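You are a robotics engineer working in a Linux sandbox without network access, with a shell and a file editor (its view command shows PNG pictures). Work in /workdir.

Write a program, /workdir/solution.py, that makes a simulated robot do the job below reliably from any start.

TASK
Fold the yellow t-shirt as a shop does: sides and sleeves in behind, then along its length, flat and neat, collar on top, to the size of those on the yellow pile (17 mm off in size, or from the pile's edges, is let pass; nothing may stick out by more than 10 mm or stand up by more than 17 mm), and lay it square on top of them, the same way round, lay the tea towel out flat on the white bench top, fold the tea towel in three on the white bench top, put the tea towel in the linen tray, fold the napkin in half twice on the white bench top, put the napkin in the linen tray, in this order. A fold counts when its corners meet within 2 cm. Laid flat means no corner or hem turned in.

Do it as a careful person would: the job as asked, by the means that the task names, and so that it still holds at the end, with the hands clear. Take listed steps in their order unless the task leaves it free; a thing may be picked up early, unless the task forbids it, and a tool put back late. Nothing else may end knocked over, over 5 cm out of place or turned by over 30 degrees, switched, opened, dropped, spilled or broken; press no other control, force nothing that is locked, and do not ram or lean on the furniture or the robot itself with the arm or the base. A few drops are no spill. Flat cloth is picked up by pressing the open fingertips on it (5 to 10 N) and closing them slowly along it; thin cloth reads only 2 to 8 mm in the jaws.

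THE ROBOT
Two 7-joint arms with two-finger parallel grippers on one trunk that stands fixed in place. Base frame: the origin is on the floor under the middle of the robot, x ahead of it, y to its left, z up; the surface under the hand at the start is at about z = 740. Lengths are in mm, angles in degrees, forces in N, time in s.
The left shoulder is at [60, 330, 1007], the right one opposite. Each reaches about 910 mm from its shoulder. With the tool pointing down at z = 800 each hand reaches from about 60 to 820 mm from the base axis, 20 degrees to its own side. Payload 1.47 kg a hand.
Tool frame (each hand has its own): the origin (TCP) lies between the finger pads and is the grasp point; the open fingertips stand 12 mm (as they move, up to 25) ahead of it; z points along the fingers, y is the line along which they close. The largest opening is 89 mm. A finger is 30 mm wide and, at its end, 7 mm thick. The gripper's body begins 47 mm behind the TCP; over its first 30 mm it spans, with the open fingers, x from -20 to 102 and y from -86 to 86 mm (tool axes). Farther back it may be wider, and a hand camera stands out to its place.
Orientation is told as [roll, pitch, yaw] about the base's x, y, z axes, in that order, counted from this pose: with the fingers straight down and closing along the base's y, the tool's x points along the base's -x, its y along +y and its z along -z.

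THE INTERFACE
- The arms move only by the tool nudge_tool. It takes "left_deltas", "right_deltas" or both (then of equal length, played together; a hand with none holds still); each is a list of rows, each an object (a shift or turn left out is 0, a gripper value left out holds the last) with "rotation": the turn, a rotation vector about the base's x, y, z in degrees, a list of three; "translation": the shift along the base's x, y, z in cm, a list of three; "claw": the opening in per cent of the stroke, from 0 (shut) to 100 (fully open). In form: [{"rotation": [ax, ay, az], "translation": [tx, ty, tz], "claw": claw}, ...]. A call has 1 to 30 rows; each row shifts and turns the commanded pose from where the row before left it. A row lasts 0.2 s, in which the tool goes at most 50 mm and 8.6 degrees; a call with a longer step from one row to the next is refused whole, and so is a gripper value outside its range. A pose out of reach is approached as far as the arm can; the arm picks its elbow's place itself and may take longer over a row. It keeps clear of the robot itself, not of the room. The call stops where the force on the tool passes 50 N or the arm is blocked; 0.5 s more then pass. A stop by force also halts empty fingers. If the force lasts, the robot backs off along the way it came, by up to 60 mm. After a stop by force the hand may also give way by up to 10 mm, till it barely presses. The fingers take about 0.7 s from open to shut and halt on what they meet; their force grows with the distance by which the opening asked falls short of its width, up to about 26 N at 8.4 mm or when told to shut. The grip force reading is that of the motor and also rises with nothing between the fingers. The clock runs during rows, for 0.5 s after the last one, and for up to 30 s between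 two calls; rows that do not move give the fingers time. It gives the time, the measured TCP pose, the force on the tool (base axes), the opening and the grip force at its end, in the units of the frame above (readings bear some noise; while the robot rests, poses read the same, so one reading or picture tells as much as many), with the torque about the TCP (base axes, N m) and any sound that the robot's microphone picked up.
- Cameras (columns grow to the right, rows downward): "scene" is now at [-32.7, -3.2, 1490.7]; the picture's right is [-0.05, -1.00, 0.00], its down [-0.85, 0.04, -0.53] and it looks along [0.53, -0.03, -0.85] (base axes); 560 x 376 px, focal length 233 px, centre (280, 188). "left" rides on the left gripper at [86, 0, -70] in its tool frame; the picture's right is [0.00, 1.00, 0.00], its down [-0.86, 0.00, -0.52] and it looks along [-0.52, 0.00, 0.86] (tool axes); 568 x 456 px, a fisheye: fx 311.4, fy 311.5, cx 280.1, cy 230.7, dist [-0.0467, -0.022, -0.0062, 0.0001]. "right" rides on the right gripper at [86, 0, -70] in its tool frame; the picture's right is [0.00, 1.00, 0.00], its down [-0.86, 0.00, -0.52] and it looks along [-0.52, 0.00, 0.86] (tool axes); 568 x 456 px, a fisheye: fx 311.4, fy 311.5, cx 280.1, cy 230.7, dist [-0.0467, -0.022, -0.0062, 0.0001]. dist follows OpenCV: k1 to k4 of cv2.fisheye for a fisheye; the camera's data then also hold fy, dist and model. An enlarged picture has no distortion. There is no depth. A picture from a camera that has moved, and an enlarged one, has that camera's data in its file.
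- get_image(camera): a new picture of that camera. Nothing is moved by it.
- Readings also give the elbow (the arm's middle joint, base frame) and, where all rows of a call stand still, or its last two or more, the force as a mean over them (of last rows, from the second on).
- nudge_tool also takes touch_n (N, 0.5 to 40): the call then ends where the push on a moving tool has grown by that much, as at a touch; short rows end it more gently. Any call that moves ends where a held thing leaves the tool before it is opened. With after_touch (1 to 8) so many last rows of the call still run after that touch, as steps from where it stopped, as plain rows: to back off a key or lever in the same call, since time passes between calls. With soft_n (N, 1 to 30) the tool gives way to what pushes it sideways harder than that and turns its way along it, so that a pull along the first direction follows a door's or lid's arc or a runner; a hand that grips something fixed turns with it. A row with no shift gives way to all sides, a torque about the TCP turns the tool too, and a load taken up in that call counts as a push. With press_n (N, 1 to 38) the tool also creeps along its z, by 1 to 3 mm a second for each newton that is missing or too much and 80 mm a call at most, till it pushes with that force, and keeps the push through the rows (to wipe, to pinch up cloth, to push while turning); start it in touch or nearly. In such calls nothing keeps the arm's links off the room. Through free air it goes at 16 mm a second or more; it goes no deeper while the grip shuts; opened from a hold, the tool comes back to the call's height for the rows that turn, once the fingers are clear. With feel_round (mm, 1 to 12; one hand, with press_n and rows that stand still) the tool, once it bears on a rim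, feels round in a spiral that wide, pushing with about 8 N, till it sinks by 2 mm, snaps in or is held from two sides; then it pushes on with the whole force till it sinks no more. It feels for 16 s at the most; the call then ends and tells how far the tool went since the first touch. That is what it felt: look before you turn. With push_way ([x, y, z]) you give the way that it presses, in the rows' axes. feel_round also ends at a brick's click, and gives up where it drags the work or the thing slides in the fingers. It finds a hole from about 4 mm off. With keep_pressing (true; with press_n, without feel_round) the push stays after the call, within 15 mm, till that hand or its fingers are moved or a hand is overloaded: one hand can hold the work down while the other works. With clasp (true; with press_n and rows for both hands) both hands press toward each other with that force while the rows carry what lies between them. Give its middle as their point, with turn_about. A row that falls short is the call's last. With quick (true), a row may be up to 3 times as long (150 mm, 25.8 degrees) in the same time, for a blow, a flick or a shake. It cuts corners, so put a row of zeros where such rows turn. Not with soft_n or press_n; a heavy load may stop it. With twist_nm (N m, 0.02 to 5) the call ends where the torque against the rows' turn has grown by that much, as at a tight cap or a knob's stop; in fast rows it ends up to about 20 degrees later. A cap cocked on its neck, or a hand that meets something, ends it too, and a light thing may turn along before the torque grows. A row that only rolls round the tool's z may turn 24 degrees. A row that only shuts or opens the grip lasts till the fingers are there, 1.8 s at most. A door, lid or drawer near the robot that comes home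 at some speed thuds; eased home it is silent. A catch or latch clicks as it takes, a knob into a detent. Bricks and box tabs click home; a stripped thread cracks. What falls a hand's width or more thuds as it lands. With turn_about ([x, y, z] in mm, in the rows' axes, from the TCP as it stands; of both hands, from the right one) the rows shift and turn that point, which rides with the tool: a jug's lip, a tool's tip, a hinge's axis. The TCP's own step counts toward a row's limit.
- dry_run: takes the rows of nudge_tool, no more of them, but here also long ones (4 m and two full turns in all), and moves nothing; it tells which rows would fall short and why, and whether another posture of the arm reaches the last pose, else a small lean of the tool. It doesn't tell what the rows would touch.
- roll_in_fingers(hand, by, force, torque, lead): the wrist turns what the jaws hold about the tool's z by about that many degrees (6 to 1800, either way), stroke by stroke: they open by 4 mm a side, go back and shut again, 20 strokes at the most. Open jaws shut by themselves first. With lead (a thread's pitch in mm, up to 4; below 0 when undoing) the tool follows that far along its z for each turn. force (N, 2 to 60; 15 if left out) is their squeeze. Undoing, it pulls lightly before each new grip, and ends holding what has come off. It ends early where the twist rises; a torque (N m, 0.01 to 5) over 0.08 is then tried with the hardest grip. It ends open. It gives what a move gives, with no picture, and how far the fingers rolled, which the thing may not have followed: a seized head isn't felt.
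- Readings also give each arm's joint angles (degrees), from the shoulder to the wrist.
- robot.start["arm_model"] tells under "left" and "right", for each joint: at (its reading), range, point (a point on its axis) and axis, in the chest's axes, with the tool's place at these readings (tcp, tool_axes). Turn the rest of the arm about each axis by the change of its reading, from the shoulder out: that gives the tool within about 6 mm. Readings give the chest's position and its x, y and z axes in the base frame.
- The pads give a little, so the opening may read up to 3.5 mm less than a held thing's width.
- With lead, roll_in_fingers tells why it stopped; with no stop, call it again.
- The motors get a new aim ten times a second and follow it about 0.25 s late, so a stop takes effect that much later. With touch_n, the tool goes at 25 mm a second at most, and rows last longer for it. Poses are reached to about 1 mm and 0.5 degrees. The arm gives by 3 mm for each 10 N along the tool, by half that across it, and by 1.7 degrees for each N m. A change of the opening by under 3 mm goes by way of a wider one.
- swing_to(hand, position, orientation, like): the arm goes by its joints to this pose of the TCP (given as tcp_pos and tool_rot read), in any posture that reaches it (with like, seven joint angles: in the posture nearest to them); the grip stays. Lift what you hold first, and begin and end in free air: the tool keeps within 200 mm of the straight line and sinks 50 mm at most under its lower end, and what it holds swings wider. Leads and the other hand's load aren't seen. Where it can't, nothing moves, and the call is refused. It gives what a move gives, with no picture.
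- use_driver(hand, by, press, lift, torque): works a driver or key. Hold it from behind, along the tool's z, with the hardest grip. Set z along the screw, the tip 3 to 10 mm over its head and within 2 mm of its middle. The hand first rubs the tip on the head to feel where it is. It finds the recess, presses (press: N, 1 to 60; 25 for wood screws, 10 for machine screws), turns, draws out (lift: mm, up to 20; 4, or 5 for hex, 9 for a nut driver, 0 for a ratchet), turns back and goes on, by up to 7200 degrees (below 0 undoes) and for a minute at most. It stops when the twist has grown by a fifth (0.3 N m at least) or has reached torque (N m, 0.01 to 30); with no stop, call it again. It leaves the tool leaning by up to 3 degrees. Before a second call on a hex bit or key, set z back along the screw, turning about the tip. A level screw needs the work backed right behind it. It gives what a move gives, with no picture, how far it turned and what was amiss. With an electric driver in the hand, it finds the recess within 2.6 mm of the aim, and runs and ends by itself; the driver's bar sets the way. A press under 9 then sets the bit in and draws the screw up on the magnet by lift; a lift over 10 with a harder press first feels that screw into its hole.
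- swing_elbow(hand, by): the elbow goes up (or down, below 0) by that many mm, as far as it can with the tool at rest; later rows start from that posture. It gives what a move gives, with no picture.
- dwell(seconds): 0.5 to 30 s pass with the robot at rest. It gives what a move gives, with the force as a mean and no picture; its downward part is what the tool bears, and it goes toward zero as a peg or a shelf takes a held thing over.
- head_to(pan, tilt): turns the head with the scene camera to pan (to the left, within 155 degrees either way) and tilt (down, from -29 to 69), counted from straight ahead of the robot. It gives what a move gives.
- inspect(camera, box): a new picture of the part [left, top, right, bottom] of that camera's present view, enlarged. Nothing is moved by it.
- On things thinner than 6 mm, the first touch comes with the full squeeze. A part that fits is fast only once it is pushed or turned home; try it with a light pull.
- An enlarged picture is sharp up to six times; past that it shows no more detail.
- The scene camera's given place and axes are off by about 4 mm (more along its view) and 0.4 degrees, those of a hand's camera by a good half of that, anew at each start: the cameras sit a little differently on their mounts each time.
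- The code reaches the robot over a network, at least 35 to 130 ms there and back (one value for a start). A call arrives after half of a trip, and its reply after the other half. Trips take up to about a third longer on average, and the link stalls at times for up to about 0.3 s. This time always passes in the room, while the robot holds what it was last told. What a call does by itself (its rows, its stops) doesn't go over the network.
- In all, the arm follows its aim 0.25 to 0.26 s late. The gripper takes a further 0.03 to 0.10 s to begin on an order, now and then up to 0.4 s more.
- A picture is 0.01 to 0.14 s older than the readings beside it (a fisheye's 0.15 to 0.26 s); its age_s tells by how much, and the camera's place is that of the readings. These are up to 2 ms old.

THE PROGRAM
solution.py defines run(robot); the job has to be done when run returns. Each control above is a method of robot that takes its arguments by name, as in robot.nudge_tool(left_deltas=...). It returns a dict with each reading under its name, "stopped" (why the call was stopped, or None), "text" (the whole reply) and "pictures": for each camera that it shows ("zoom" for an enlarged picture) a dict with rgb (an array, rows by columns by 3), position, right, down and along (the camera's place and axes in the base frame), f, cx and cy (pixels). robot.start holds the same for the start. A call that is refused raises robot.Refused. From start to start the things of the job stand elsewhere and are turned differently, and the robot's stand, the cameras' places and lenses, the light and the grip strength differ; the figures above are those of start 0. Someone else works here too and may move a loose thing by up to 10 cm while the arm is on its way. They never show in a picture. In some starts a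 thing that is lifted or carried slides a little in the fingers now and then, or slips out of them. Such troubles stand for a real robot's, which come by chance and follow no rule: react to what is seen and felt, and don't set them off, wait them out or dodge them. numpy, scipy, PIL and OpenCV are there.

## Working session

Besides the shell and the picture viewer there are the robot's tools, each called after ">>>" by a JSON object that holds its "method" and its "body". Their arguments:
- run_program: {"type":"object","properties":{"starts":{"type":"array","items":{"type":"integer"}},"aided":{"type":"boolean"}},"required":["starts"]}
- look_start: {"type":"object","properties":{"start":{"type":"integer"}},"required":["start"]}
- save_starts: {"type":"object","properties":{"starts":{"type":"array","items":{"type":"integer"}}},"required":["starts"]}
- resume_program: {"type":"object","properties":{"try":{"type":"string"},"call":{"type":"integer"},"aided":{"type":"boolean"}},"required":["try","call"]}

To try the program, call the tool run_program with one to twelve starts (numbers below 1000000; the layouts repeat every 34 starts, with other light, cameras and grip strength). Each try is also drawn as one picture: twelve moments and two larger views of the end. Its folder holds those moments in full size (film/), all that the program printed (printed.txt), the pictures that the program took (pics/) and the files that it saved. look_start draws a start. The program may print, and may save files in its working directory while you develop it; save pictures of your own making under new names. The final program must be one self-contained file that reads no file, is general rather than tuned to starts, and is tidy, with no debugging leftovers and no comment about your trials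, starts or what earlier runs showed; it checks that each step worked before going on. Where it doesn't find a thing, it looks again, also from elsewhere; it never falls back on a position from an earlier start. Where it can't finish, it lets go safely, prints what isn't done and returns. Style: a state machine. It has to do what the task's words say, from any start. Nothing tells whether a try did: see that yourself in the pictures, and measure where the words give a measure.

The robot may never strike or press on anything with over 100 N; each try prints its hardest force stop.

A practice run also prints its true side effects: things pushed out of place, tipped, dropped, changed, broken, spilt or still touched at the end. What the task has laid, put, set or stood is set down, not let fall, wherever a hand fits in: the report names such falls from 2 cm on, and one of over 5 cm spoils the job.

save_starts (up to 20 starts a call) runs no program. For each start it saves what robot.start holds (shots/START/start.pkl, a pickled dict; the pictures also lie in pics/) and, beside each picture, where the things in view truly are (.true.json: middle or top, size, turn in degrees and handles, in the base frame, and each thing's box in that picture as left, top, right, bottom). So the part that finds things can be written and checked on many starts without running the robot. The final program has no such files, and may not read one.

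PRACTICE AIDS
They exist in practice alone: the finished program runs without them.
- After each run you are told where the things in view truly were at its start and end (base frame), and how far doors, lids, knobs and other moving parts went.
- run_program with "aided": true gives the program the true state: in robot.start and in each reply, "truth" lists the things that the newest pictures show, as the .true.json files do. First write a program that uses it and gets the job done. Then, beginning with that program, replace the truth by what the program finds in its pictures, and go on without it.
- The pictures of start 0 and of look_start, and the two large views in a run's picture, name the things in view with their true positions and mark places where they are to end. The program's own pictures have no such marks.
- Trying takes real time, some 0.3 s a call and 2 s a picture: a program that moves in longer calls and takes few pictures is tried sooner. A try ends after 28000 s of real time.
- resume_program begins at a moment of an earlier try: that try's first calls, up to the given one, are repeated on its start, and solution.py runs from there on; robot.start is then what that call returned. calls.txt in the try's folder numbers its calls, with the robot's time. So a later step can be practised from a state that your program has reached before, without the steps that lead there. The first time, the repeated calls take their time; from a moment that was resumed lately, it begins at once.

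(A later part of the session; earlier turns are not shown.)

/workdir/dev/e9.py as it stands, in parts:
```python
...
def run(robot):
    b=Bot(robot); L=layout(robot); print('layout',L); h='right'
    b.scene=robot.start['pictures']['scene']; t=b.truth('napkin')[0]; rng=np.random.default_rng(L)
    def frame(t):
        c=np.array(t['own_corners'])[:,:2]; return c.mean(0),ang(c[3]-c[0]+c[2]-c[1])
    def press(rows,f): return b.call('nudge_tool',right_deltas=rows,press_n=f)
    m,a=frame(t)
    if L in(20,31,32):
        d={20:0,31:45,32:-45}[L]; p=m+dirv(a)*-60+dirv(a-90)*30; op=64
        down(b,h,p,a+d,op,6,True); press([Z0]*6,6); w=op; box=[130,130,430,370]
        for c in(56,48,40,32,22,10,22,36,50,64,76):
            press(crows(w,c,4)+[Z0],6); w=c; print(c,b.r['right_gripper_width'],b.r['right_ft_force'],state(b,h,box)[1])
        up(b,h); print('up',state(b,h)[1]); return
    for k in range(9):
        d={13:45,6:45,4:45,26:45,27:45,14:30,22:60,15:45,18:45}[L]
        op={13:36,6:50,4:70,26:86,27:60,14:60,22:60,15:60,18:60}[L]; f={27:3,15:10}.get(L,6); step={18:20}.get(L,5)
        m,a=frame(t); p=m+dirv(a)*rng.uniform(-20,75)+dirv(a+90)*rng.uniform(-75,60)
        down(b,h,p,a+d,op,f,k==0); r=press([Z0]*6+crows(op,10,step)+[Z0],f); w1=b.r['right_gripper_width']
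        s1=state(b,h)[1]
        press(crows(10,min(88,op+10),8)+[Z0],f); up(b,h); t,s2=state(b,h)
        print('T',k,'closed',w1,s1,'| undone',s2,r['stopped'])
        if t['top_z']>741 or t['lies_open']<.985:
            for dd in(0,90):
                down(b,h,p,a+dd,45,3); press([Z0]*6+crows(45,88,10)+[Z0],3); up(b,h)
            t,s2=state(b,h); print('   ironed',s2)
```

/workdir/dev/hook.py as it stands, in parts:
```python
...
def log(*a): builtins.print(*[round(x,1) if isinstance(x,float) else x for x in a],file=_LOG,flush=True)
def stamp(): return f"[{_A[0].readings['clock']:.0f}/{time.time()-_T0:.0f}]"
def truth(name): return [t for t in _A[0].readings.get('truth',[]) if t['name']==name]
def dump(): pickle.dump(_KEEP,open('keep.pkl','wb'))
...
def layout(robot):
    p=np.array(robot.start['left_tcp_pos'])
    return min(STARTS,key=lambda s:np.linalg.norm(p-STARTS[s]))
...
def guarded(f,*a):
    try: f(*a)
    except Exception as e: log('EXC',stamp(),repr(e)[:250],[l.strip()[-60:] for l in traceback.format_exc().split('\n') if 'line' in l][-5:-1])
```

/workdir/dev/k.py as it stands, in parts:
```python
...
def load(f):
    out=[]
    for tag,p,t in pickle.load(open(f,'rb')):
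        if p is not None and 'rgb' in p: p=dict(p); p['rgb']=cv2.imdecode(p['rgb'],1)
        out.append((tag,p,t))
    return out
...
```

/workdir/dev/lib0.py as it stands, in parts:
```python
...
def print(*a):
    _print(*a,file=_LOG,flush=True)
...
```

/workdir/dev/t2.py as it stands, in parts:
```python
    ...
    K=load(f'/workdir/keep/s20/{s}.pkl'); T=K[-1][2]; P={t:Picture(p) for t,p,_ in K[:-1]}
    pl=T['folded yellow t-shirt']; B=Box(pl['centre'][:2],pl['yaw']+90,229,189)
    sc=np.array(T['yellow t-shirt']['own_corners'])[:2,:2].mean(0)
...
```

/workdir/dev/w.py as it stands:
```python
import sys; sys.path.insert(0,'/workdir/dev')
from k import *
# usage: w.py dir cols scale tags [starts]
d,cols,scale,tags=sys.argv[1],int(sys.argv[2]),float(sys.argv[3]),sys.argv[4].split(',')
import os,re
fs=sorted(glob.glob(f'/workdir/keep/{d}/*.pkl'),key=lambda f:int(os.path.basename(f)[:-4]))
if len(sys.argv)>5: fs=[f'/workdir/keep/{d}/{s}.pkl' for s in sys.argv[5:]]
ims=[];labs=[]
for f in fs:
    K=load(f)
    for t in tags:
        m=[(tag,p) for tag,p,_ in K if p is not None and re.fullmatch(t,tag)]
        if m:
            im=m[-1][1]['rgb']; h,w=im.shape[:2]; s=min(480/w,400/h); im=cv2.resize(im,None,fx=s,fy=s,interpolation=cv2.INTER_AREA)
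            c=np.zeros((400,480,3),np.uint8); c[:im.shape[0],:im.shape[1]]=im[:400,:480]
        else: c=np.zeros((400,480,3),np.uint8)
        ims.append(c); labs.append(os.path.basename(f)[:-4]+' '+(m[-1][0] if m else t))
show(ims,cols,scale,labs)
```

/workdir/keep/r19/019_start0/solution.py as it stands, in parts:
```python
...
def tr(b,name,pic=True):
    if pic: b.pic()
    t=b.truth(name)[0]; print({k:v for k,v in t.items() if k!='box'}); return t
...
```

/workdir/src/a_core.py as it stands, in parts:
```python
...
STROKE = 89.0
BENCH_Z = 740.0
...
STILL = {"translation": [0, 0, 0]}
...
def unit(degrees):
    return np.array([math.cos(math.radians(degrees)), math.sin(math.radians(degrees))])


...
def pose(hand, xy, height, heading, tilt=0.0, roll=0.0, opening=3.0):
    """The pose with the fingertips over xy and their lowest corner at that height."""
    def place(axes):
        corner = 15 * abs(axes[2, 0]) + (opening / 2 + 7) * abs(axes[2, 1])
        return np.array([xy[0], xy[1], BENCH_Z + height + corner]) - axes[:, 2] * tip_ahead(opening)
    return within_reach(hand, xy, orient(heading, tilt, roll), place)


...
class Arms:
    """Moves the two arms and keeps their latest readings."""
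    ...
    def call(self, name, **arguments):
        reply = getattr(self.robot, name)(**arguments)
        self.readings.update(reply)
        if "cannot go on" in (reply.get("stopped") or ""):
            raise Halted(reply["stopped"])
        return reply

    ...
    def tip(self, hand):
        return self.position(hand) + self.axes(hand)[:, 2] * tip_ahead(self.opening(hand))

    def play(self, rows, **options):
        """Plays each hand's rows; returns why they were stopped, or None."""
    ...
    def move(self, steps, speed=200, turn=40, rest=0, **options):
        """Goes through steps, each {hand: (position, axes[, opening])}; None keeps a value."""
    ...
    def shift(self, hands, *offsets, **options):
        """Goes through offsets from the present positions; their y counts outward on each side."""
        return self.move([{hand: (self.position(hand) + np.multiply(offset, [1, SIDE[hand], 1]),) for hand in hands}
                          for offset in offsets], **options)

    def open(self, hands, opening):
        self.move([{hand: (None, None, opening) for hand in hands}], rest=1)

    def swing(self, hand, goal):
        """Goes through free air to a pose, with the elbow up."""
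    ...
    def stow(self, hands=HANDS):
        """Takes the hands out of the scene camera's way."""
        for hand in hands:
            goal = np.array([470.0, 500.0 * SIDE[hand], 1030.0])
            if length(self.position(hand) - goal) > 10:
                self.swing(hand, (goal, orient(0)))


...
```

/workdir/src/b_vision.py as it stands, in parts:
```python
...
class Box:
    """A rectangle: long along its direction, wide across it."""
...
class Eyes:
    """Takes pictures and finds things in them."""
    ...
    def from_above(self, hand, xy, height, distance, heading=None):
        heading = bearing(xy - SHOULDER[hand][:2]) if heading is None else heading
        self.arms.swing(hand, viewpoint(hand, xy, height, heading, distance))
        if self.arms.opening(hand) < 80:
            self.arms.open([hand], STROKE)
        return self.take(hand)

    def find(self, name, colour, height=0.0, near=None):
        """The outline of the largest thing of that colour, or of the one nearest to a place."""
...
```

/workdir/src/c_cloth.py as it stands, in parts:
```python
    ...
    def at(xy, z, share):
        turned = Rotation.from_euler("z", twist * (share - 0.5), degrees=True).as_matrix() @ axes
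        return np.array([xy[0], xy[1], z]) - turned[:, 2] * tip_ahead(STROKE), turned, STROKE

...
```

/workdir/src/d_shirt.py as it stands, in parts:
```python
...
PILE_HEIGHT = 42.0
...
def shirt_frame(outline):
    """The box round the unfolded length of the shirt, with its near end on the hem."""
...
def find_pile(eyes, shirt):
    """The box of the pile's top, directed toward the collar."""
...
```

```bash
cd /workdir
python3 - <<'E'
import pickle,numpy as np,re,glob
T=pickle.load(open('/workdir/dev/truth34.pkl','rb'))
for L,t in T.items():
    b=t['white bench top']['top']; p=t.get('folded yellow t-shirt'); n=t.get('napkin'); tr=t.get('linen tray') or t.get('tray')
    print(L,b[:2],'pile',p and (p['centre'][:2],p['yaw']+90),'nap3',n and n['own_corners'][3][:2],n and n['own_corners'][2][:2],'tray',tr and ((tr.get('centre') or tr.get('top'))[:2],tr['yaw']))
E
cat > dev/s3.py <<'E'
def boxes(tag,eyes,xy):
    TAG[0]=tag; eyes.from_above('right',np.array(xy),PILE_HEIGHT,330)
    t=sorted(truth('folded yellow t-shirt'),key=lambda t:-t['centre'][2])
    log(' ',tag,stamp(),[(b['centre'],b['yaw']+90,b['tilt']) for b in t])
    return Box(t[0]['centre'][:2],t[0]['yaw']+90,229,189)
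def glide(arms,a,b,local,heading,height,n=6,**kw):
    steps=[]; z0=None
    for s in np.linspace(0,1,n+1)[1:]:
        m=Box(a.middle+(b.middle-a.middle)*s,a.direction+(b.direction-a.direction)*s,229,189)
        p,ax=pose('right',m.at(*local),height,m.direction+heading,opening=STROKE)
        steps.append({'right':(p,ax)})
    r=arms.move(steps,speed=60,turn=15,**kw); log('   force',arms.readings['right_ft_force'],r)
def place(arms,a,local,heading,height):
    g=lambda h:(*pose('right',a.at(*local),h,a.direction+heading,opening=STROKE),STROKE)
    arms.swing('right',g(110)); arms.move([{'right':g(height)}],rest=2,speed=120)
def test(arms,kind,F):
    eyes=Eyes(arms); arms.stow(); arms.call('head_to',pan=0,tilt=58)
    f=shirt_frame(eyes.find('t-shirt','yellow',2)); a=find_pile(eyes,f.middle); a=boxes('start',eyes,a.middle)
    b=Box(a.middle+[-20,-110],a.direction+25,229,189)
    if kind=='A':
        place(arms,a,(-40,0),0,50); arms.shift(['right'],(0,0,-20),touch_n=2); h=arms.tip('right')[2]-BENCH_Z; log('touch',h)
        arms.play({'right':[STILL]*5},press_n=F); glide(arms,a,b,(-40,0),0,h-0.3*F,press_n=F,push_way=[0,0,-1])
    if kind=='B':
        place(arms,a,(-140,0),0,27); a2=Box(a.middle,a.direction,229,189); glide(arms,a,a,(-108,0),0,27,n=1)
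        arms.shift(['right'],(*(unit(a.direction)*-2*[1,-1]),-15),touch_n=2); h=arms.tip('right')[2]-BENCH_Z; log('touch',h)
        arms.play({'right':[STILL]*5},press_n=F); glide(arms,a,b,(-110,0),0,h-0.3*F,press_n=F,push_way=[0,0,-1])
    if kind=='C':
        place(arms,a,(0,135),-90,4); glide(arms,a,a,(0,110),-90,4,n=1); glide(arms,a,b,(0,110),-90,4)
    arms.shift(['right'],(0,0,80)); log('goal',b); c=boxes('moved',eyes,b.middle)
    place(arms,c,(0,-138),90,4); glide(arms,c,c,(0,-110),90,4,n=1); glide(arms,c,a,(0,-110),90,4); arms.shift(['right'],(0,0,80)); log('goal',a); c=boxes('back',eyes,a.middle)
    place(arms,c,(-158,0),0,4); d=Box(c.at(25),c.direction,229,189); glide(arms,c,d,(-130,0),0,4,n=1); arms.shift(['right'],(0,0,80)); log('goal',d); boxes('fwd',eyes,a.middle)
def run(robot):
    L=layout(robot)
    V={0:('A',4),2:('A',8),4:('A',15),3:('A',25),7:('B',8),5:('B',15),6:('B',25),31:('B',15),1:('C',0),11:('C',0)}[L]
    log('L',L,V); guarded(test,Arms(robot),*V); dump()
E
dev/mk.sh src/a_core.py src/b_vision.py src/c_cloth.py src/d_shirt.py dev/hook.py dev/s3.py
```

```text
0 [565.0, 120.0] pile ([632.0, -317.0], 2.0) nap3 [478.0, -177.0] [555.0, -432.0] tray ([602.0, 702.0], -95.0)
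1 [565.0, -30.0] pile None nap3 [508.0, -330.0] [529.0, -599.0] tray ([652.0, 369.0], -4.0)
2 [565.0, 70.0] pile ([754.0, -271.0], -11.0) nap3 [455.0, -205.0] [530.0, -464.0] tray ([704.0, 574.0], -97.0)
3 [565.0, 20.0] pile ([645.0, -354.0], 0.0) nap3 [509.0, -283.0] [495.0, -552.0] tray ([746.0, 478.0], 84.0)
4 [615.0, -30.0] pile ([828.0, -337.0], -9.0) nap3 [553.0, -321.0] [543.0, -591.0] tray ([683.0, 450.0], -74.0)
5 [565.0, 20.0] pile ([794.0, -233.0], -5.0) nap3 [513.0, -280.0] [508.0, -550.0] tray ([640.0, 499.0], 96.0)
6 [615.0, -30.0] pile None nap3 [546.0, -314.0] [573.0, -582.0] tray ([765.0, 442.0], 61.0)
7 [565.0, 70.0] pile None nap3 [514.0, -250.0] [470.0, -516.0] tray ([726.0, 598.0], 84.0)
8 [565.0, 20.0] pile ([650.0, -355.0], 3.0) nap3 [518.0, -290.0] [486.0, -558.0] tray ([697.0, 553.0], 104.0)
9 [565.0, 70.0] pile None nap3 [451.0, -216.0] [504.0, -481.0] tray ([742.0, 691.0], 101.0)
10 [565.0, 70.0] pile None nap3 [455.0, -214.0] [482.0, -483.0] tray ([679.0, 525.0], -21.0)
11 [565.0, -30.0] pile None nap3 [526.0, -343.0] [516.0, -613.0] tray ([565.0, 643.0], -8.0)
12 [565.0, 70.0] pile ([730.0, -322.0], 34.0) nap3 [489.0, -238.0] [510.0, -507.0] tray ([727.0, 635.0], -5.0)
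13 [615.0, -30.0] pile None nap3 [555.0, -330.0] [584.0, -599.0] tray ([708.0, 449.0], -87.0)
14 [615.0, -30.0] pile None nap3 [508.0, -324.0] [550.0, -590.0] tray ([725.0, 579.0], -38.0)
15 [565.0, 20.0] pile None nap3 [519.0, -272.0] [548.0, -541.0] tray ([649.0, 594.0], -178.0)
16 [565.0, -80.0] pile None nap3 [520.0, -358.0] [520.0, -628.0] tray ([702.0, 487.0], -176.0)
17 [565.0, 20.0] pile None nap3 [512.0, -270.0] [526.0, -540.0] tray ([673.0, 612.0], -136.0)
18 [565.0, 70.0] pile None nap3 [513.0, -206.0] [552.0, -473.0] tray ([827.0, 401.0], 88.0)
19 [565.0, -80.0] pile ([711.0, -428.0], 4.0) nap3 [463.0, -352.0] [490.0, -620.0] tray ([731.0, 451.0], 163.0)
20 [615.0, 20.0] pile None nap3 [600.0, -273.0] [581.0, -542.0] tray ([659.0, 493.0], 97.0)
21 [565.0, 20.0] pile None nap3 [512.0, -305.0] [460.0, -570.0] tray ([775.0, 510.0], -96.0)
22 [565.0, -80.0] pile None nap3 [541.0, -443.0] [481.0, -707.0] tray ([706.0, 478.0], 80.0)
23 [565.0, 70.0] pile None nap3 [495.0, -220.0] [509.0, -490.0] tray ([743.0, 610.0], -86.0)
24 [565.0, 20.0] pile None nap3 [482.0, -262.0] [534.0, -526.0] tray ([723.0, 585.0], -21.0)
25 [565.0, -80.0] pile None nap3 [463.0, -353.0] [471.0, -623.0] tray ([719.0, 584.0], 4.0)
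26 [615.0, 20.0] pile None nap3 [558.0, -289.0] [540.0, -558.0] tray ([775.0, 597.0], -149.0)
27 [615.0, -80.0] pile None nap3 [533.0, -395.0] [519.0, -665.0] tray ([727.0, 438.0], 24.0)
28 [565.0, 70.0] pile None nap3 [538.0, -289.0] [461.0, -548.0] tray ([731.0, 579.0], -32.0)
29 [565.0, 70.0] pile ([653.0, -318.0], 6.0) nap3 [498.0, -215.0] [539.0, -482.0] tray ([774.0, 616.0], -75.0)
30 [565.0, -30.0] pile None nap3 [532.0, -385.0] [468.0, -647.0] tray ([731.0, 457.0], -76.0)
31 [665.0, 70.0] pile None nap3 [637.0, -266.0] [574.0, -529.0] tray ([713.0, 528.0], -99.0)
32 [615.0, 70.0] pile None nap3 [584.0, -272.0] [522.0, -534.0] tray ([766.0, 603.0], 135.0)
33 [565.0, -30.0] pile None nap3 [530.0, -347.0] [488.0, -613.0] tray ([698.0, 517.0], -14.0)
built
```

>>> {"method": "run_program", "body": {"starts": [0,2,4,3,7,5,6,31,1,11], "aided": true}}

```text
start 0: the program ran to its end; ended at 47 s after 31 calls; force stops 0; side effects: none; picture: runs/022_start0/film.png
truly, at the start (base frame, mm): yellow t-shirt middle [456.0, 120.0, 742.0], its own corners (two of the hem, then the upper outer ends) [[225.0, 287.0, 742.0], [225.0, -46.0, 742.0], [571.0, -132.0, 743.0], [571.0, 372.0, 743.0]], the middle of its top edge [659.0, 120.0, 742.0], 100% lying open; tea towel middle [357.0, 483.0, 758.0], its own corners [[300.0, 550.0, 741.0], [388.0, 618.0, 752.0], [407.0, 367.0, 741.0], [280.0, 355.0, 741.0]], 28% lying open; white bench top top [565.0, 120.0, 740.0], turned 90.0 degrees; tray top [602.0, 702.0, 745.0], turned -95.0 degrees; napkin middle [387.0, -344.0, 740.0], its own corners [[219.0, -254.0, 740.0], [298.0, -513.0, 740.0], [555.0, -432.0, 740.0], [478.0, -177.0, 740.0]], 100% lying open; linen tray middle [602.0, 702.0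, 755.0], turned -95.0 degrees; folded yellow t-shirt middle [632.0, -317.0, 771.0], turned -88.0 degrees; folded yellow t-shirt middle [637.0, -310.0, 750.0], turned -91.0 degrees
truly, at the end (base frame, mm): yellow t-shirt middle [456.0, 120.0, 742.0], its own corners (two of the hem, then the upper outer ends) [[225.0, 287.0, 742.0], [225.0, -46.0, 742.0], [571.0, -132.0, 743.0], [571.0, 372.0, 743.0]], the middle of its top edge [659.0, 120.0, 742.0], 100% lying open; tea towel middle [357.0, 483.0, 758.0], its own corners [[300.0, 550.0, 741.0], [388.0, 618.0, 752.0], [407.0, 367.0, 741.0], [280.0, 355.0, 741.0]], 28% lying open; white bench top top [565.0, 120.0, 740.0], turned 90.0 degrees; tray top [602.0, 702.0, 745.0], turned -95.0 degrees; napkin middle [452.0, -406.0, 749.0], its own corners [[304.0, -317.0, 740.0], [385.0, -563.0, 740.0], [577.0, -444.0, 740.0], [473.0, -289.0, 740.0]], 67% lying open; folded yellow t-shirt middle [628.0, -307.0, 771.0], turned -75.0 degrees; folded yellow t-shirt middle [629.0, -308.0, 751.0], turned -77.0 degrees; linen tray middle [602.0, 702.0, 755.0], turned -95.0 degrees

start 2: the program ran to its end; ended at 45 s after 31 calls; force stops 0; side effects: none; picture: runs/022_start2/film.png
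truly, at the start (base frame, mm): yellow t-shirt middle [456.0, 70.0, 742.0], its own corners (two of the hem, then the upper outer ends) [[224.0, 237.0, 742.0], [225.0, -96.0, 742.0], [571.0, -182.0, 743.0], [571.0, 323.0, 743.0]], the middle of its top edge [659.0, 70.0, 742.0], 100% lying open; tea towel middle [357.0, 433.0, 758.0], its own corners [[300.0, 500.0, 741.0], [387.0, 568.0, 752.0], [407.0, 317.0, 741.0], [280.0, 305.0, 741.0]], 28% lying open; white bench top top [565.0, 70.0, 740.0], turned 90.0 degrees; tray top [704.0, 574.0, 745.0], turned -97.0 degrees; napkin middle [363.0, -372.0, 740.0], its own corners [[196.0, -280.0, 740.0], [271.0, -539.0, 740.0], [530.0, -464.0, 740.0], [455.0, -205.0, 740.0]], 100% lying open; linen tray middle [704.0, 574.0, 755.0], turned -97.0 degrees; folded yellow t-shirt middle [754.0, -271.0, 771.0], turned -101.0 degrees; folded yellow t-shirt middle [761.0, -266.0, 750.0], turned -104.0 degrees
truly, at the end (base frame, mm): yellow t-shirt middle [456.0, 70.0, 742.0], its own corners (two of the hem, then the upper outer ends) [[224.0, 237.0, 742.0], [225.0, -96.0, 742.0], [571.0, -182.0, 743.0], [571.0, 323.0, 743.0]], the middle of its top edge [659.0, 70.0, 742.0], 100% lying open; tea towel middle [357.0, 433.0, 758.0], its own corners [[300.0, 500.0, 741.0], [387.0, 568.0, 752.0], [407.0, 317.0, 741.0], [280.0, 305.0, 741.0]], 28% lying open; white bench top top [565.0, 70.0, 740.0], turned 90.0 degrees; tray top [704.0, 574.0, 745.0], turned -97.0 degrees; napkin middle [363.0, -372.0, 740.0], its own corners [[196.0, -280.0, 740.0], [271.0, -539.0, 740.0], [530.0, -464.0, 740.0], [455.0, -205.0, 740.0]], 100% lying open; folded yellow t-shirt middle [769.0, -273.0, 771.0], turned -98.0 degrees; folded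 yellow t-shirt middle [768.0, -275.0, 750.0], turned -100.0 degrees; linen tray middle [704.0, 574.0, 755.0], turned -97.0 degrees

start 4: the program ran to its end; ended at 44 s after 31 calls; force stops 0; side effects: none; picture: runs/022_start4/film.png
truly, at the start (base frame, mm): yellow t-shirt middle [506.0, -30.0, 742.0], its own corners (two of the hem, then the upper outer ends) [[275.0, 137.0, 742.0], [275.0, -196.0, 742.0], [621.0, -282.0, 743.0], [621.0, 223.0, 743.0]], the middle of its top edge [709.0, -30.0, 742.0], 100% lying open; tea towel middle [407.0, 333.0, 758.0], its own corners [[350.0, 400.0, 741.0], [437.0, 468.0, 752.0], [457.0, 217.0, 741.0], [330.0, 205.0, 741.0]], 28% lying open; white bench top top [615.0, -30.0, 740.0], turned 90.0 degrees; tray top [683.0, 450.0, 745.0], turned -74.0 degrees; napkin middle [413.0, -451.0, 740.0], its own corners [[283.0, -311.0, 740.0], [273.0, -581.0, 740.0], [543.0, -591.0, 740.0], [553.0, -321.0, 740.0]], 100% lying open; folded yellow t-shirt middle [828.0, -337.0, 771.0], turned -99.0 degrees; folded yellow t-shirt middle [834.0, -332.0, 750.0], turned -101.0 degrees
truly, at the end (base frame, mm): yellow t-shirt middle [506.0, -30.0, 742.0], its own corners (two of the hem, then the upper outer ends) [[275.0, 137.0, 742.0], [275.0, -196.0, 742.0], [621.0, -282.0, 743.0], [621.0, 223.0, 743.0]], the middle of its top edge [709.0, -30.0, 742.0], 100% lying open; tea towel middle [407.0, 333.0, 758.0], its own corners [[350.0, 400.0, 741.0], [437.0, 468.0, 752.0], [457.0, 217.0, 741.0], [330.0, 205.0, 741.0]], 28% lying open; white bench top top [615.0, -30.0, 740.0], turned 90.0 degrees; tray top [683.0, 450.0, 745.0], turned -74.0 degrees; napkin middle [413.0, -451.0, 740.0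], its own corners [[283.0, -311.0, 740.0], [273.0, -581.0, 740.0], [543.0, -591.0, 740.0], [553.0, -321.0, 740.0]], 100% lying open; folded yellow t-shirt middle [850.0, -343.0, 771.0], turned -100.0 degrees; folded yellow t-shirt middle [847.0, -346.0, 750.0], turned -100.0 degrees; linen tray middle [683.0, 450.0, 755.0], turned -74.0 degrees

start 3: the program ran to its end; ended at 44 s after 31 calls; force stops 0; side effects: none; picture: runs/022_start3/film.png
truly, at the start (base frame, mm): yellow t-shirt middle [456.0, 20.0, 742.0], its own corners (two of the hem, then the upper outer ends) [[224.0, 187.0, 742.0], [225.0, -146.0, 742.0], [571.0, -232.0, 743.0], [571.0, 273.0, 743.0]], the middle of its top edge [659.0, 20.0, 742.0], 100% lying open; tea towel middle [357.0, 383.0, 758.0], its own corners [[300.0, 450.0, 741.0], [387.0, 518.0, 752.0], [407.0, 267.0, 741.0], [280.0, 255.0, 741.0]], 28% lying open; white bench top top [565.0, 20.0, 740.0], turned 90.0 degrees; tray top [746.0, 478.0, 745.0], turned 84.0 degrees; napkin middle [367.0, -411.0, 740.0], its own corners [[239.0, -269.0, 740.0], [226.0, -539.0, 740.0], [495.0, -552.0, 740.0], [509.0, -283.0, 740.0]], 100% lying open; folded yellow t-shirt middle [645.0, -354.0, 771.0], turned -90.0 degrees; folded yellow t-shirt middle [651.0, -348.0, 750.0], turned -93.0 degrees
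truly, at the end (base frame, mm): yellow t-shirt middle [456.0, 20.0, 742.0], its own corners (two of the hem, then the upper outer ends) [[224.0, 187.0, 742.0], [225.0, -146.0, 742.0], [571.0, -232.0, 743.0], [571.0, 273.0, 743.0]], the middle of its top edge [659.0, 20.0, 742.0], 100% lying open; tea towel middle [357.0, 383.0, 758.0], its own corners [[300.0, 450.0, 741.0], [387.0, 518.0, 752.0], [407.0, 267.0, 741.0], [280.0, 255.0, 741.0]], 28% lying open; white bench top top [565.0, 20.0, 740.0], turned 90.0 degrees; tray top [746.0, 478.0, 745.0], turned 84.0 degrees; napkin middle [367.0, -411.0, 740.0], its own corners [[239.0, -269.0, 740.0], [226.0, -539.0, 740.0], [495.0, -552.0, 740.0], [509.0, -283.0, 740.0]], 100% lying open; folded yellow t-shirt middle [657.0, -357.0, 771.0], turned -87.0 degrees; folded yellow t-shirt middle [657.0, -358.0, 750.0], turned -89.0 degrees; linen tray middle [746.0, 478.0, 755.0], turned 84.0 degrees

start 7: the program ran to its end; ended at 46 s after 32 calls; force stops 0; side effects: none; picture: runs/022_start7/film.png
truly, at the start (base frame, mm): yellow t-shirt middle [456.0, 70.0, 742.0], its own corners (two of the hem, then the upper outer ends) [[225.0, 237.0, 742.0], [225.0, -96.0, 742.0], [571.0, -182.0, 743.0], [571.0, 322.0, 743.0]], the middle of its top edge [659.0, 70.0, 742.0], 100% lying open; tea towel middle [357.0, 433.0, 758.0], its own corners [[300.0, 500.0, 741.0], [388.0, 568.0, 752.0], [407.0, 317.0, 741.0], [280.0, 305.0, 741.0]], 28% lying open; white bench top top [565.0, 70.0, 740.0], turned 90.0 degrees; tray top [726.0, 598.0, 745.0], turned 84.0 degrees; napkin middle [359.0, -361.0, 740.0], its own corners [[248.0, -206.0, 740.0], [204.0, -472.0, 740.0], [470.0, -516.0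, 740.0], [514.0, -250.0, 740.0]], 100% lying open
truly, at the end (base frame, mm): yellow t-shirt middle [456.0, 70.0, 742.0], its own corners (two of the hem, then the upper outer ends) [[225.0, 237.0, 742.0], [225.0, -96.0, 742.0], [571.0, -182.0, 743.0], [571.0, 322.0, 743.0]], the middle of its top edge [659.0, 70.0, 742.0], 100% lying open; tea towel middle [357.0, 433.0, 758.0], its own corners [[300.0, 500.0, 741.0], [388.0, 568.0, 752.0], [407.0, 317.0, 741.0], [280.0, 305.0, 741.0]], 28% lying open; white bench top top [565.0, 70.0, 740.0], turned 90.0 degrees; tray top [726.0, 598.0, 745.0], turned 84.0 degrees; napkin middle [357.0, -359.0, 740.0], its own corners [[243.0, -207.0, 740.0], [205.0, -474.0, 740.0], [472.0, -512.0, 740.0], [510.0, -245.0, 740.0]], 100% lying open; folded yellow t-shirt middle [664.0, -350.0, 771.0], turned -77.0 degrees; folded yellow t-shirt middle [652.0, -354.0, 750.0], turned -79.0 degrees; linen tray middle [726.0, 598.0, 755.0], turned 84.0 degrees

start 5: the program ran to its end; ended at 47 s after 32 calls; force stops 0; side effects: none; picture: runs/022_start5/film.png
truly, at the start (base frame, mm): yellow t-shirt middle [456.0, 20.0, 742.0], its own corners (two of the hem, then the upper outer ends) [[224.0, 187.0, 742.0], [225.0, -146.0, 742.0], [571.0, -232.0, 743.0], [571.0, 273.0, 743.0]], the middle of its top edge [659.0, 20.0, 742.0], 100% lying open; tea towel middle [357.0, 383.0, 758.0], its own corners [[300.0, 450.0, 741.0], [387.0, 518.0, 752.0], [407.0, 267.0, 741.0], [280.0, 255.0, 741.0]], 28% lying open; white bench top top [565.0, 20.0, 740.0], turned 90.0 degrees; tray top [640.0, 499.0, 745.0], turned 96.0 degrees; napkin middle [375.0, -413.0, 740.0], its own corners [[243.0, -275.0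, 740.0], [238.0, -545.0, 740.0], [508.0, -550.0, 740.0], [513.0, -280.0, 740.0]], 100% lying open; linen tray middle [640.0, 499.0, 755.0], turned 96.0 degrees; folded yellow t-shirt middle [794.0, -233.0, 771.0], turned -95.0 degrees
truly, at the end (base frame, mm): yellow t-shirt middle [456.0, 20.0, 742.0], its own corners (two of the hem, then the upper outer ends) [[224.0, 187.0, 742.0], [225.0, -146.0, 742.0], [571.0, -232.0, 743.0], [571.0, 273.0, 743.0]], the middle of its top edge [659.0, 20.0, 742.0], 100% lying open; tea towel middle [357.0, 383.0, 758.0], its own corners [[300.0, 450.0, 741.0], [387.0, 518.0, 752.0], [407.0, 267.0, 741.0], [280.0, 255.0, 741.0]], 28% lying open; white bench top top [565.0, 20.0, 740.0], turned 90.0 degrees; tray top [640.0, 499.0, 745.0], turned 96.0 degrees; napkin middle [375.0, -413.0, 740.0], its own corners [[243.0, -275.0, 740.0], [238.0, -545.0, 740.0], [508.0, -550.0, 740.0], [513.0, -280.0, 740.0]], 100% lying open; folded yellow t-shirt middle [831.0, -231.0, 771.0], turned -95.0 degrees; folded yellow t-shirt middle [822.0, -235.0, 750.0], turned -97.0 degrees; linen tray middle [640.0, 499.0, 755.0], turned 96.0 degrees

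start 6: the program ran to its end; ended at 51 s after 32 calls; force stops 0; side effects: none; picture: runs/022_start6/film.png
truly, at the start (base frame, mm): yellow t-shirt middle [506.0, -30.0, 742.0], its own corners (two of the hem, then the upper outer ends) [[275.0, 137.0, 742.0], [275.0, -196.0, 742.0], [621.0, -282.0, 743.0], [621.0, 223.0, 743.0]], the middle of its top edge [709.0, -30.0, 742.0], 100% lying open; tea towel middle [407.0, 333.0, 758.0], its own corners [[350.0, 400.0, 741.0], [437.0, 468.0, 752.0], [457.0, 217.0, 741.0], [330.0, 205.0, 741.0]], 28% lying open; white bench top top [615.0, -30.0, 740.0], turned 90.0 degrees; tray top [765.0, 442.0, 745.0], turned 61.0 degrees; napkin middle [425.0, -462.0, 740.0], its own corners [[277.0, -341.0, 740.0], [305.0, -610.0, 740.0], [573.0, -582.0, 740.0], [546.0, -314.0, 740.0]], 100% lying open
truly, at the end (base frame, mm): yellow t-shirt middle [506.0, -30.0, 742.0], its own corners (two of the hem, then the upper outer ends) [[275.0, 137.0, 742.0], [275.0, -196.0, 742.0], [621.0, -282.0, 743.0], [621.0, 223.0, 743.0]], the middle of its top edge [709.0, -30.0, 742.0], 100% lying open; tea towel middle [407.0, 333.0, 758.0], its own corners [[350.0, 400.0, 741.0], [437.0, 468.0, 752.0], [457.0, 217.0, 741.0], [330.0, 205.0, 741.0]], 28% lying open; white bench top top [615.0, -30.0, 740.0], turned 90.0 degrees; tray top [765.0, 442.0, 745.0], turned 61.0 degrees; napkin middle [425.0, -462.0, 740.0], its own corners [[277.0, -341.0, 740.0], [305.0, -610.0, 740.0], [573.0, -582.0, 740.0], [546.0, -314.0, 740.0]], 100% lying open; folded yellow t-shirt middle [870.0, -409.0, 771.0], turned -94.0 degrees; folded yellow t-shirt middle [849.0, -414.0, 750.0], turned -93.0 degrees; linen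 tray middle [765.0, 442.0, 755.0], turned 61.0 degrees

start 31: the program ran to its end; ended at 48 s after 32 calls; force stops 0; side effects: none; picture: runs/022_start31/film.png
truly, at the start (base frame, mm): yellow t-shirt middle [556.0, 70.0, 742.0], its own corners (two of the hem, then the upper outer ends) [[324.0, 237.0, 742.0], [325.0, -96.0, 742.0], [671.0, -182.0, 743.0], [671.0, 323.0, 743.0]], the middle of its top edge [759.0, 70.0, 742.0], 100% lying open; tea towel middle [457.0, 433.0, 758.0], its own corners [[400.0, 500.0, 741.0], [487.0, 568.0, 752.0], [507.0, 317.0, 741.0], [380.0, 305.0, 741.0]], 28% lying open; white bench top top [665.0, 70.0, 740.0], turned 90.0 degrees; tray top [713.0, 528.0, 745.0], turned -99.0 degrees; napkin middle [474.0, -366.0, 740.0], its own corners [[374.0, -203.0, 740.0], [311.0, -466.0, 740.0], [574.0, -529.0, 740.0], [637.0, -266.0, 740.0]], 100% lying open; linen tray middle [713.0, 528.0, 755.0], turned -99.0 degrees
truly, at the end (base frame, mm): yellow t-shirt middle [556.0, 70.0, 742.0], its own corners (two of the hem, then the upper outer ends) [[324.0, 237.0, 742.0], [325.0, -96.0, 742.0], [671.0, -182.0, 743.0], [671.0, 323.0, 743.0]], the middle of its top edge [759.0, 70.0, 742.0], 100% lying open; tea towel middle [457.0, 433.0, 758.0], its own corners [[400.0, 500.0, 741.0], [487.0, 568.0, 752.0], [507.0, 317.0, 741.0], [380.0, 305.0, 741.0]], 28% lying open; white bench top top [665.0, 70.0, 740.0], turned 90.0 degrees; tray top [713.0, 528.0, 745.0], turned -99.0 degrees; napkin middle [474.0, -366.0, 740.0], its own corners [[374.0, -203.0, 740.0], [311.0, -466.0, 740.0], [574.0, -529.0, 740.0], [637.0, -266.0, 740.0]], 100% lying open; folded yellow t-shirt middle [929.0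, -238.0, 771.0], turned -99.0 degrees; folded yellow t-shirt middle [918.0, -240.0, 750.0], turned -99.0 degrees; linen tray middle [713.0, 528.0, 755.0], turned -99.0 degrees

start 1: the program ran to its end; ended at 43 s after 30 calls; force stops 1, the hardest at 50 N; side effects: none; picture: runs/022_start1/film.png
truly, at the start (base frame, mm): yellow t-shirt middle [456.0, -30.0, 742.0], its own corners (two of the hem, then the upper outer ends) [[225.0, 137.0, 742.0], [225.0, -196.0, 742.0], [571.0, -282.0, 743.0], [571.0, 223.0, 743.0]], the middle of its top edge [659.0, -30.0, 742.0], 100% lying open; tea towel middle [357.0, 333.0, 758.0], its own corners [[300.0, 400.0, 741.0], [387.0, 468.0, 752.0], [407.0, 217.0, 741.0], [280.0, 205.0, 741.0]], 28% lying open; white bench top top [565.0, -30.0, 740.0], turned 90.0 degrees; tray top [652.0, 369.0, 745.0], turned -4.0 degrees; napkin middle [384.0, -475.0, 740.0], its own corners [[239.0, -351.0, 740.0], [260.0, -620.0, 740.0], [529.0, -599.0, 740.0], [508.0, -330.0, 740.0]], 100% lying open; linen tray middle [652.0, 369.0, 755.0], turned -4.0 degrees
truly, at the end (base frame, mm): yellow t-shirt middle [456.0, -30.0, 742.0], its own corners (two of the hem, then the upper outer ends) [[225.0, 137.0, 742.0], [225.0, -196.0, 742.0], [571.0, -282.0, 743.0], [571.0, 223.0, 743.0]], the middle of its top edge [659.0, -30.0, 742.0], 100% lying open; tea towel middle [357.0, 333.0, 758.0], its own corners [[300.0, 400.0, 741.0], [387.0, 468.0, 752.0], [407.0, 217.0, 741.0], [280.0, 205.0, 741.0]], 28% lying open; white bench top top [565.0, -30.0, 740.0], turned 90.0 degrees; tray top [652.0, 369.0, 745.0], turned -4.0 degrees; napkin middle [384.0, -475.0, 740.0], its own corners [[239.0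, -351.0, 740.0], [260.0, -620.0, 740.0], [529.0, -599.0, 740.0], [508.0, -330.0, 740.0]], 100% lying open; folded yellow t-shirt middle [785.0, -304.0, 771.0], turned -64.0 degrees; folded yellow t-shirt middle [786.0, -309.0, 750.0], turned -64.0 degrees; linen tray middle [652.0, 369.0, 755.0], turned -4.0 degrees

start 11: the program ran to its end; ended at 45 s after 30 calls; force stops 0; side effects: none; picture: runs/022_start11/film.png
truly, at the start (base frame, mm): yellow t-shirt middle [456.0, -30.0, 742.0], its own corners (two of the hem, then the upper outer ends) [[225.0, 137.0, 742.0], [225.0, -196.0, 742.0], [571.0, -282.0, 743.0], [571.0, 222.0, 743.0]], the middle of its top edge [659.0, -30.0, 742.0], 100% lying open; tea towel middle [357.0, 333.0, 758.0], its own corners [[300.0, 400.0, 741.0], [388.0, 468.0, 752.0], [407.0, 217.0, 741.0], [280.0, 205.0, 741.0]], 28% lying open; white bench top top [565.0, -30.0, 740.0], turned 90.0 degrees; tray top [565.0, 643.0, 745.0], turned -8.0 degrees; napkin middle [386.0, -473.0, 740.0], its own corners [[256.0, -333.0, 740.0], [246.0, -603.0, 740.0], [516.0, -613.0, 740.0], [526.0, -343.0, 740.0]], 100% lying open
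truly, at the end (base frame, mm): yellow t-shirt middle [456.0, -30.0, 742.0], its own corners (two of the hem, then the upper outer ends) [[225.0, 137.0, 742.0], [225.0, -196.0, 742.0], [571.0, -282.0, 743.0], [571.0, 222.0, 743.0]], the middle of its top edge [659.0, -30.0, 742.0], 100% lying open; tea towel middle [357.0, 333.0, 758.0], its own corners [[300.0, 400.0, 741.0], [388.0, 468.0, 752.0], [407.0, 217.0, 741.0], [280.0, 205.0, 741.0]], 28% lying open; white bench top top [565.0, -30.0, 740.0], turned 90.0 degrees; tray top [565.0, 643.0, 745.0], turned -8.0 degrees; napkin middle [386.0, -473.0, 740.0], its own corners [[256.0, -333.0, 740.0], [246.0, -603.0, 740.0], [516.0, -613.0, 740.0], [526.0, -343.0, 740.0]], 100% lying open; folded yellow t-shirt middle [709.0, -430.0, 771.0], turned -89.0 degrees; folded yellow t-shirt middle [707.0, -431.0, 750.0], turned -91.0 degrees; linen tray middle [565.0, 643.0, 755.0], turned -8.0 degrees
```

```bash
cd /workdir; for s in 0 2 4 3 7 5 6 31 1 11; do cat runs/022_start$s/log.txt; done
```

```text
L 0 ('A', 4)
  start [12/25] [([632.0, -317.0, 771.0], 2.0, 0), ([637.0, -310.0, 750.0], -1.0, 0)]
touch 41.0
   force [1.1, 0.8, 3.1] None
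goal (612,-427) 27.0deg 229x189
  moved [23/90] [([611.0, -425.0, 771.0], 26.0, 0), ([614.0, -417.0, 751.0], 24.0, 0)]
   force [-0.4, 0.6, 0.5] None
   force [0.2, 0.1, 0.3] None
goal (632,-317) 2.0deg 229x189
  back [37/184] [([607.0, -313.0, 771.0], 14.0, 0), ([610.0, -313.0, 750.0], 13.0, 0)]
   force [0.2, -0.1, -0.6] None
goal (631,-307) 14.0deg 229x189
  fwd [47/240] [([628.0, -307.0, 771.0], 15.0, 0), ([629.0, -308.0, 750.0], 13.0, 0)]
L 2 ('A', 8)
  start [12/26] [([754.0, -271.0, 771.0], -11.0, 0), ([761.0, -266.0, 750.0], -14.0, 0)]
touch 41.7
   force [0.1, 1.7, 7.3] None
goal (734,-381) 14.0deg 229x189
  moved [23/52] [([732.0, -350.0, 771.0], 7.0, 0), ([737.0, -343.0, 750.0], 4.0, 0)]
   force [0.4, -0.1, 0.3] None
   force [-0.9, -0.2, -0.2] None
goal (754,-271) -11.0deg 229x189
  back [36/77] [([748.0, -269.0, 771.0], -8.0, 0), ([753.0, -271.0, 750.0], -10.0, 0)]
   force [0.1, -0.2, -0.4] None
goal (773,-272) -8.0deg 229x189
  fwd [45/94] [([769.0, -273.0, 771.0], -8.0, 0), ([768.0, -275.0, 750.0], -10.0, 0)]
L 4 ('A', 15)
  start [12/27] [([828.0, -337.0, 771.0], -9.0, 0), ([834.0, -332.0, 750.0], -11.0, 0)]
touch 43.1
   force [0.3, 8.1, 14.9] None
goal (808,-447) 16.0deg 229x189
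  moved [24/54] [([808.0, -426.0, 771.0], 8.0, 0), ([813.0, -418.0, 750.0], 5.0, 0)]
   force [-0.5, 0.5, 0.2] None
   force [0.7, -0.7, 0.3] None
goal (828,-337) -9.0deg 229x189
  back [37/80] [([828.0, -339.0, 771.0], -10.0, 0), ([829.0, -342.0, 750.0], -10.0, 0)]
   force [-0.6, 0.4, 0.8] None
goal (853,-343) -10.0deg 229x189
  fwd [44/93] [([850.0, -343.0, 771.0], -10.0, 0), ([847.0, -346.0, 750.0], -10.0, 0)]
L 3 ('A', 25)
  start [11/23] [([645.0, -354.0, 771.0], 0.0, 0), ([651.0, -348.0, 750.0], -3.0, 0)]
touch 41.4
   force [1.9, 9.2, 24.7] None
goal (625,-464) 25.0deg 229x189
  moved [22/51] [([629.0, -454.0, 771.0], 21.0, 0), ([632.0, -446.0, 750.0], 18.0, 0)]
   force [0.0, 0.7, -0.5] None
   force [-0.2, 0.4, 0.0] None
goal (645,-354) 0.0deg 229x189
  back [36/78] [([635.0, -355.0, 771.0], 3.0, 0), ([639.0, -357.0, 750.0], 1.0, 0)]
   force [-0.4, 0.7, 1.0] None
goal (660,-354) 3.0deg 229x189
  fwd [44/93] [([657.0, -357.0, 771.0], 3.0, 0), ([657.0, -358.0, 750.0], 1.0, 0)]
L 7 ('B', 8)
  start [10/24] [([639.0, -356.0, 771.0], 9.0, 0), ([644.0, -349.0, 750.0], 6.0, 0)]
   force [-0.4, -0.1, 0.6] None
touch 20.8
   force [0.3, 0.3, 7.3] None
goal (619,-466) 34.0deg 229x189
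  moved [24/66] [([637.0, -442.0, 771.0], 26.0, 0), ([624.0, -441.0, 750.0], 23.0, 0)]
   force [0.3, -0.1, 0.6] None
   force [0.7, -0.4, 0.2] None
goal (639,-356) 9.0deg 229x189
  back [38/97] [([631.0, -359.0, 771.0], 12.0, 0), ([619.0, -362.0, 750.0], 11.0, 0)]
   force [-0.6, 0.0, 0.1] None
goal (655,-354) 12.0deg 229x189
  fwd [46/116] [([664.0, -350.0, 771.0], 13.0, 0), ([652.0, -354.0, 750.0], 11.0, 0)]
L 5 ('B', 15)
  start [12/26] [([794.0, -233.0, 771.0], -5.0, 0), ([800.0, -227.0, 750.0], -8.0, 0)]
   force [-1.3, 0.3, 0.5] None
touch 20.3
   force [1.0, 0.8, 15.2] None
goal (774,-343) 20.0deg 229x189
  moved [26/57] [([803.0, -338.0, 771.0], 6.0, 0), ([792.0, -331.0, 750.0], 4.0, 0)]
   force [-0.2, 0.6, -0.5] None
   force [0.5, -1.8, 2.6] None
goal (794,-233) -5.0deg 229x189
  back [39/83] [([802.0, -232.0, 771.0], -7.0, 0), ([792.0, -236.0, 750.0], -10.0, 0)]
   force [0.0, 0.1, -0.7] None
goal (827,-235) -7.0deg 229x189
  fwd [46/96] [([831.0, -231.0, 771.0], -5.0, 0), ([822.0, -235.0, 750.0], -7.0, 0)]
L 6 ('B', 25)
  start [12/29] [([811.0, -400.0, 771.0], 8.0, 0), ([816.0, -394.0, 750.0], 6.0, 0)]
   force [0.7, -0.2, 0.9] None
touch 20.6
   force [-2.1, 7.9, 26.9] None
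goal (791,-510) 33.0deg 229x189
  moved [29/64] [([827.0, -501.0, 771.0], 17.0, 0), ([811.0, -498.0, 750.0], 14.0, 0)]
   force [0.1, -0.5, 0.5] None
   force [1.3, -1.0, 2.9] None
goal (811,-400) 8.0deg 229x189
  back [43/93] [([830.0, -404.0, 771.0], -4.0, 0), ([809.0, -409.0, 750.0], -2.0, 0)]
   force [-0.4, 0.2, 0.2] None
goal (855,-406) -4.0deg 229x189
  fwd [51/108] [([870.0, -409.0, 771.0], -4.0, 0), ([849.0, -414.0, 750.0], -3.0, 0)]
L 31 ('B', 15)
  start [13/29] [([881.0, -226.0, 771.0], 4.0, 0), ([886.0, -219.0, 750.0], 1.0, 0)]
   force [0.6, 0.1, -0.4] None
touch 19.9
   force [-0.4, 3.7, 16.4] None
goal (861,-336) 29.0deg 229x189
  moved [27/57] [([888.0, -319.0, 771.0], 15.0, 0), ([876.0, -315.0, 750.0], 13.0, 0)]
   force [0.5, -0.3, 0.5] None
   force [0.9, -0.2, 0.1] None
goal (881,-226) 4.0deg 229x189
  back [41/83] [([899.0, -232.0, 771.0], -10.0, 0), ([884.0, -234.0, 750.0], -9.0, 0)]
   force [-0.4, -0.7, 0.2] None
goal (924,-236) -10.0deg 229x189
  fwd [48/96] [([929.0, -238.0, 771.0], -9.0, 0), ([918.0, -240.0, 750.0], -9.0, 0)]
L 1 ('C', 0)
  start [10/24] [([772.0, -317.0, 771.0], 22.0, 0), ([775.0, -309.0, 750.0], 19.0, 0)]
   force [0.2, 1.4, 0.8] None
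   force [-0.1, -0.2, 0.6] None
goal (752,-427) 47.0deg 229x189
  moved [22/46] [([790.0, -392.0, 771.0], 46.0, 0), ([789.0, -384.0, 750.0], 44.0, 0)]
  STOP [27/56] moved nudge_tool stopped in row 7 (right hand): the force on the tool passed its limit at 50 N (the readings are from after the stop); the commande
   force [-1.0, -0.4, 0.8] None
   force [-0.3, -0.7, -0.3] None
goal (772,-317) 22.0deg 229x189
  back [36/72] [([765.0, -314.0, 771.0], 26.0, 0), ([767.0, -320.0, 750.0], 26.0, 0)]
   force [-0.2, 0.0, 0.2] None
goal (787,-303) 26.0deg 229x189
  fwd [43/85] [([785.0, -304.0, 771.0], 26.0, 0), ([786.0, -309.0, 750.0], 26.0, 0)]
L 11 ('C', 0)
  start [12/25] [([692.0, -431.0, 771.0], -2.0, 0), ([698.0, -425.0, 750.0], -5.0, 0)]
   force [-0.8, 0.5, 0.3] None
   force [0.4, 0.0, -1.1] None
goal (672,-541) 23.0deg 229x189
  moved [24/50] [([680.0, -538.0, 771.0], 23.0, 0), ([683.0, -530.0, 750.0], 20.0, 0)]
   force [-0.9, 0.0, 0.7] None
   force [0.3, -1.4, 0.1] None
goal (692,-431) -2.0deg 229x189
  back [37/77] [([685.0, -429.0, 771.0], 1.0, 0), ([688.0, -432.0, 750.0], -1.0, 0)]
   force [-1.1, 0.5, 1.6] None
goal (710,-429) 1.0deg 229x189
  fwd [45/95] [([709.0, -430.0, 771.0], 1.0, 0), ([707.0, -431.0, 750.0], -1.0, 0)]
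```

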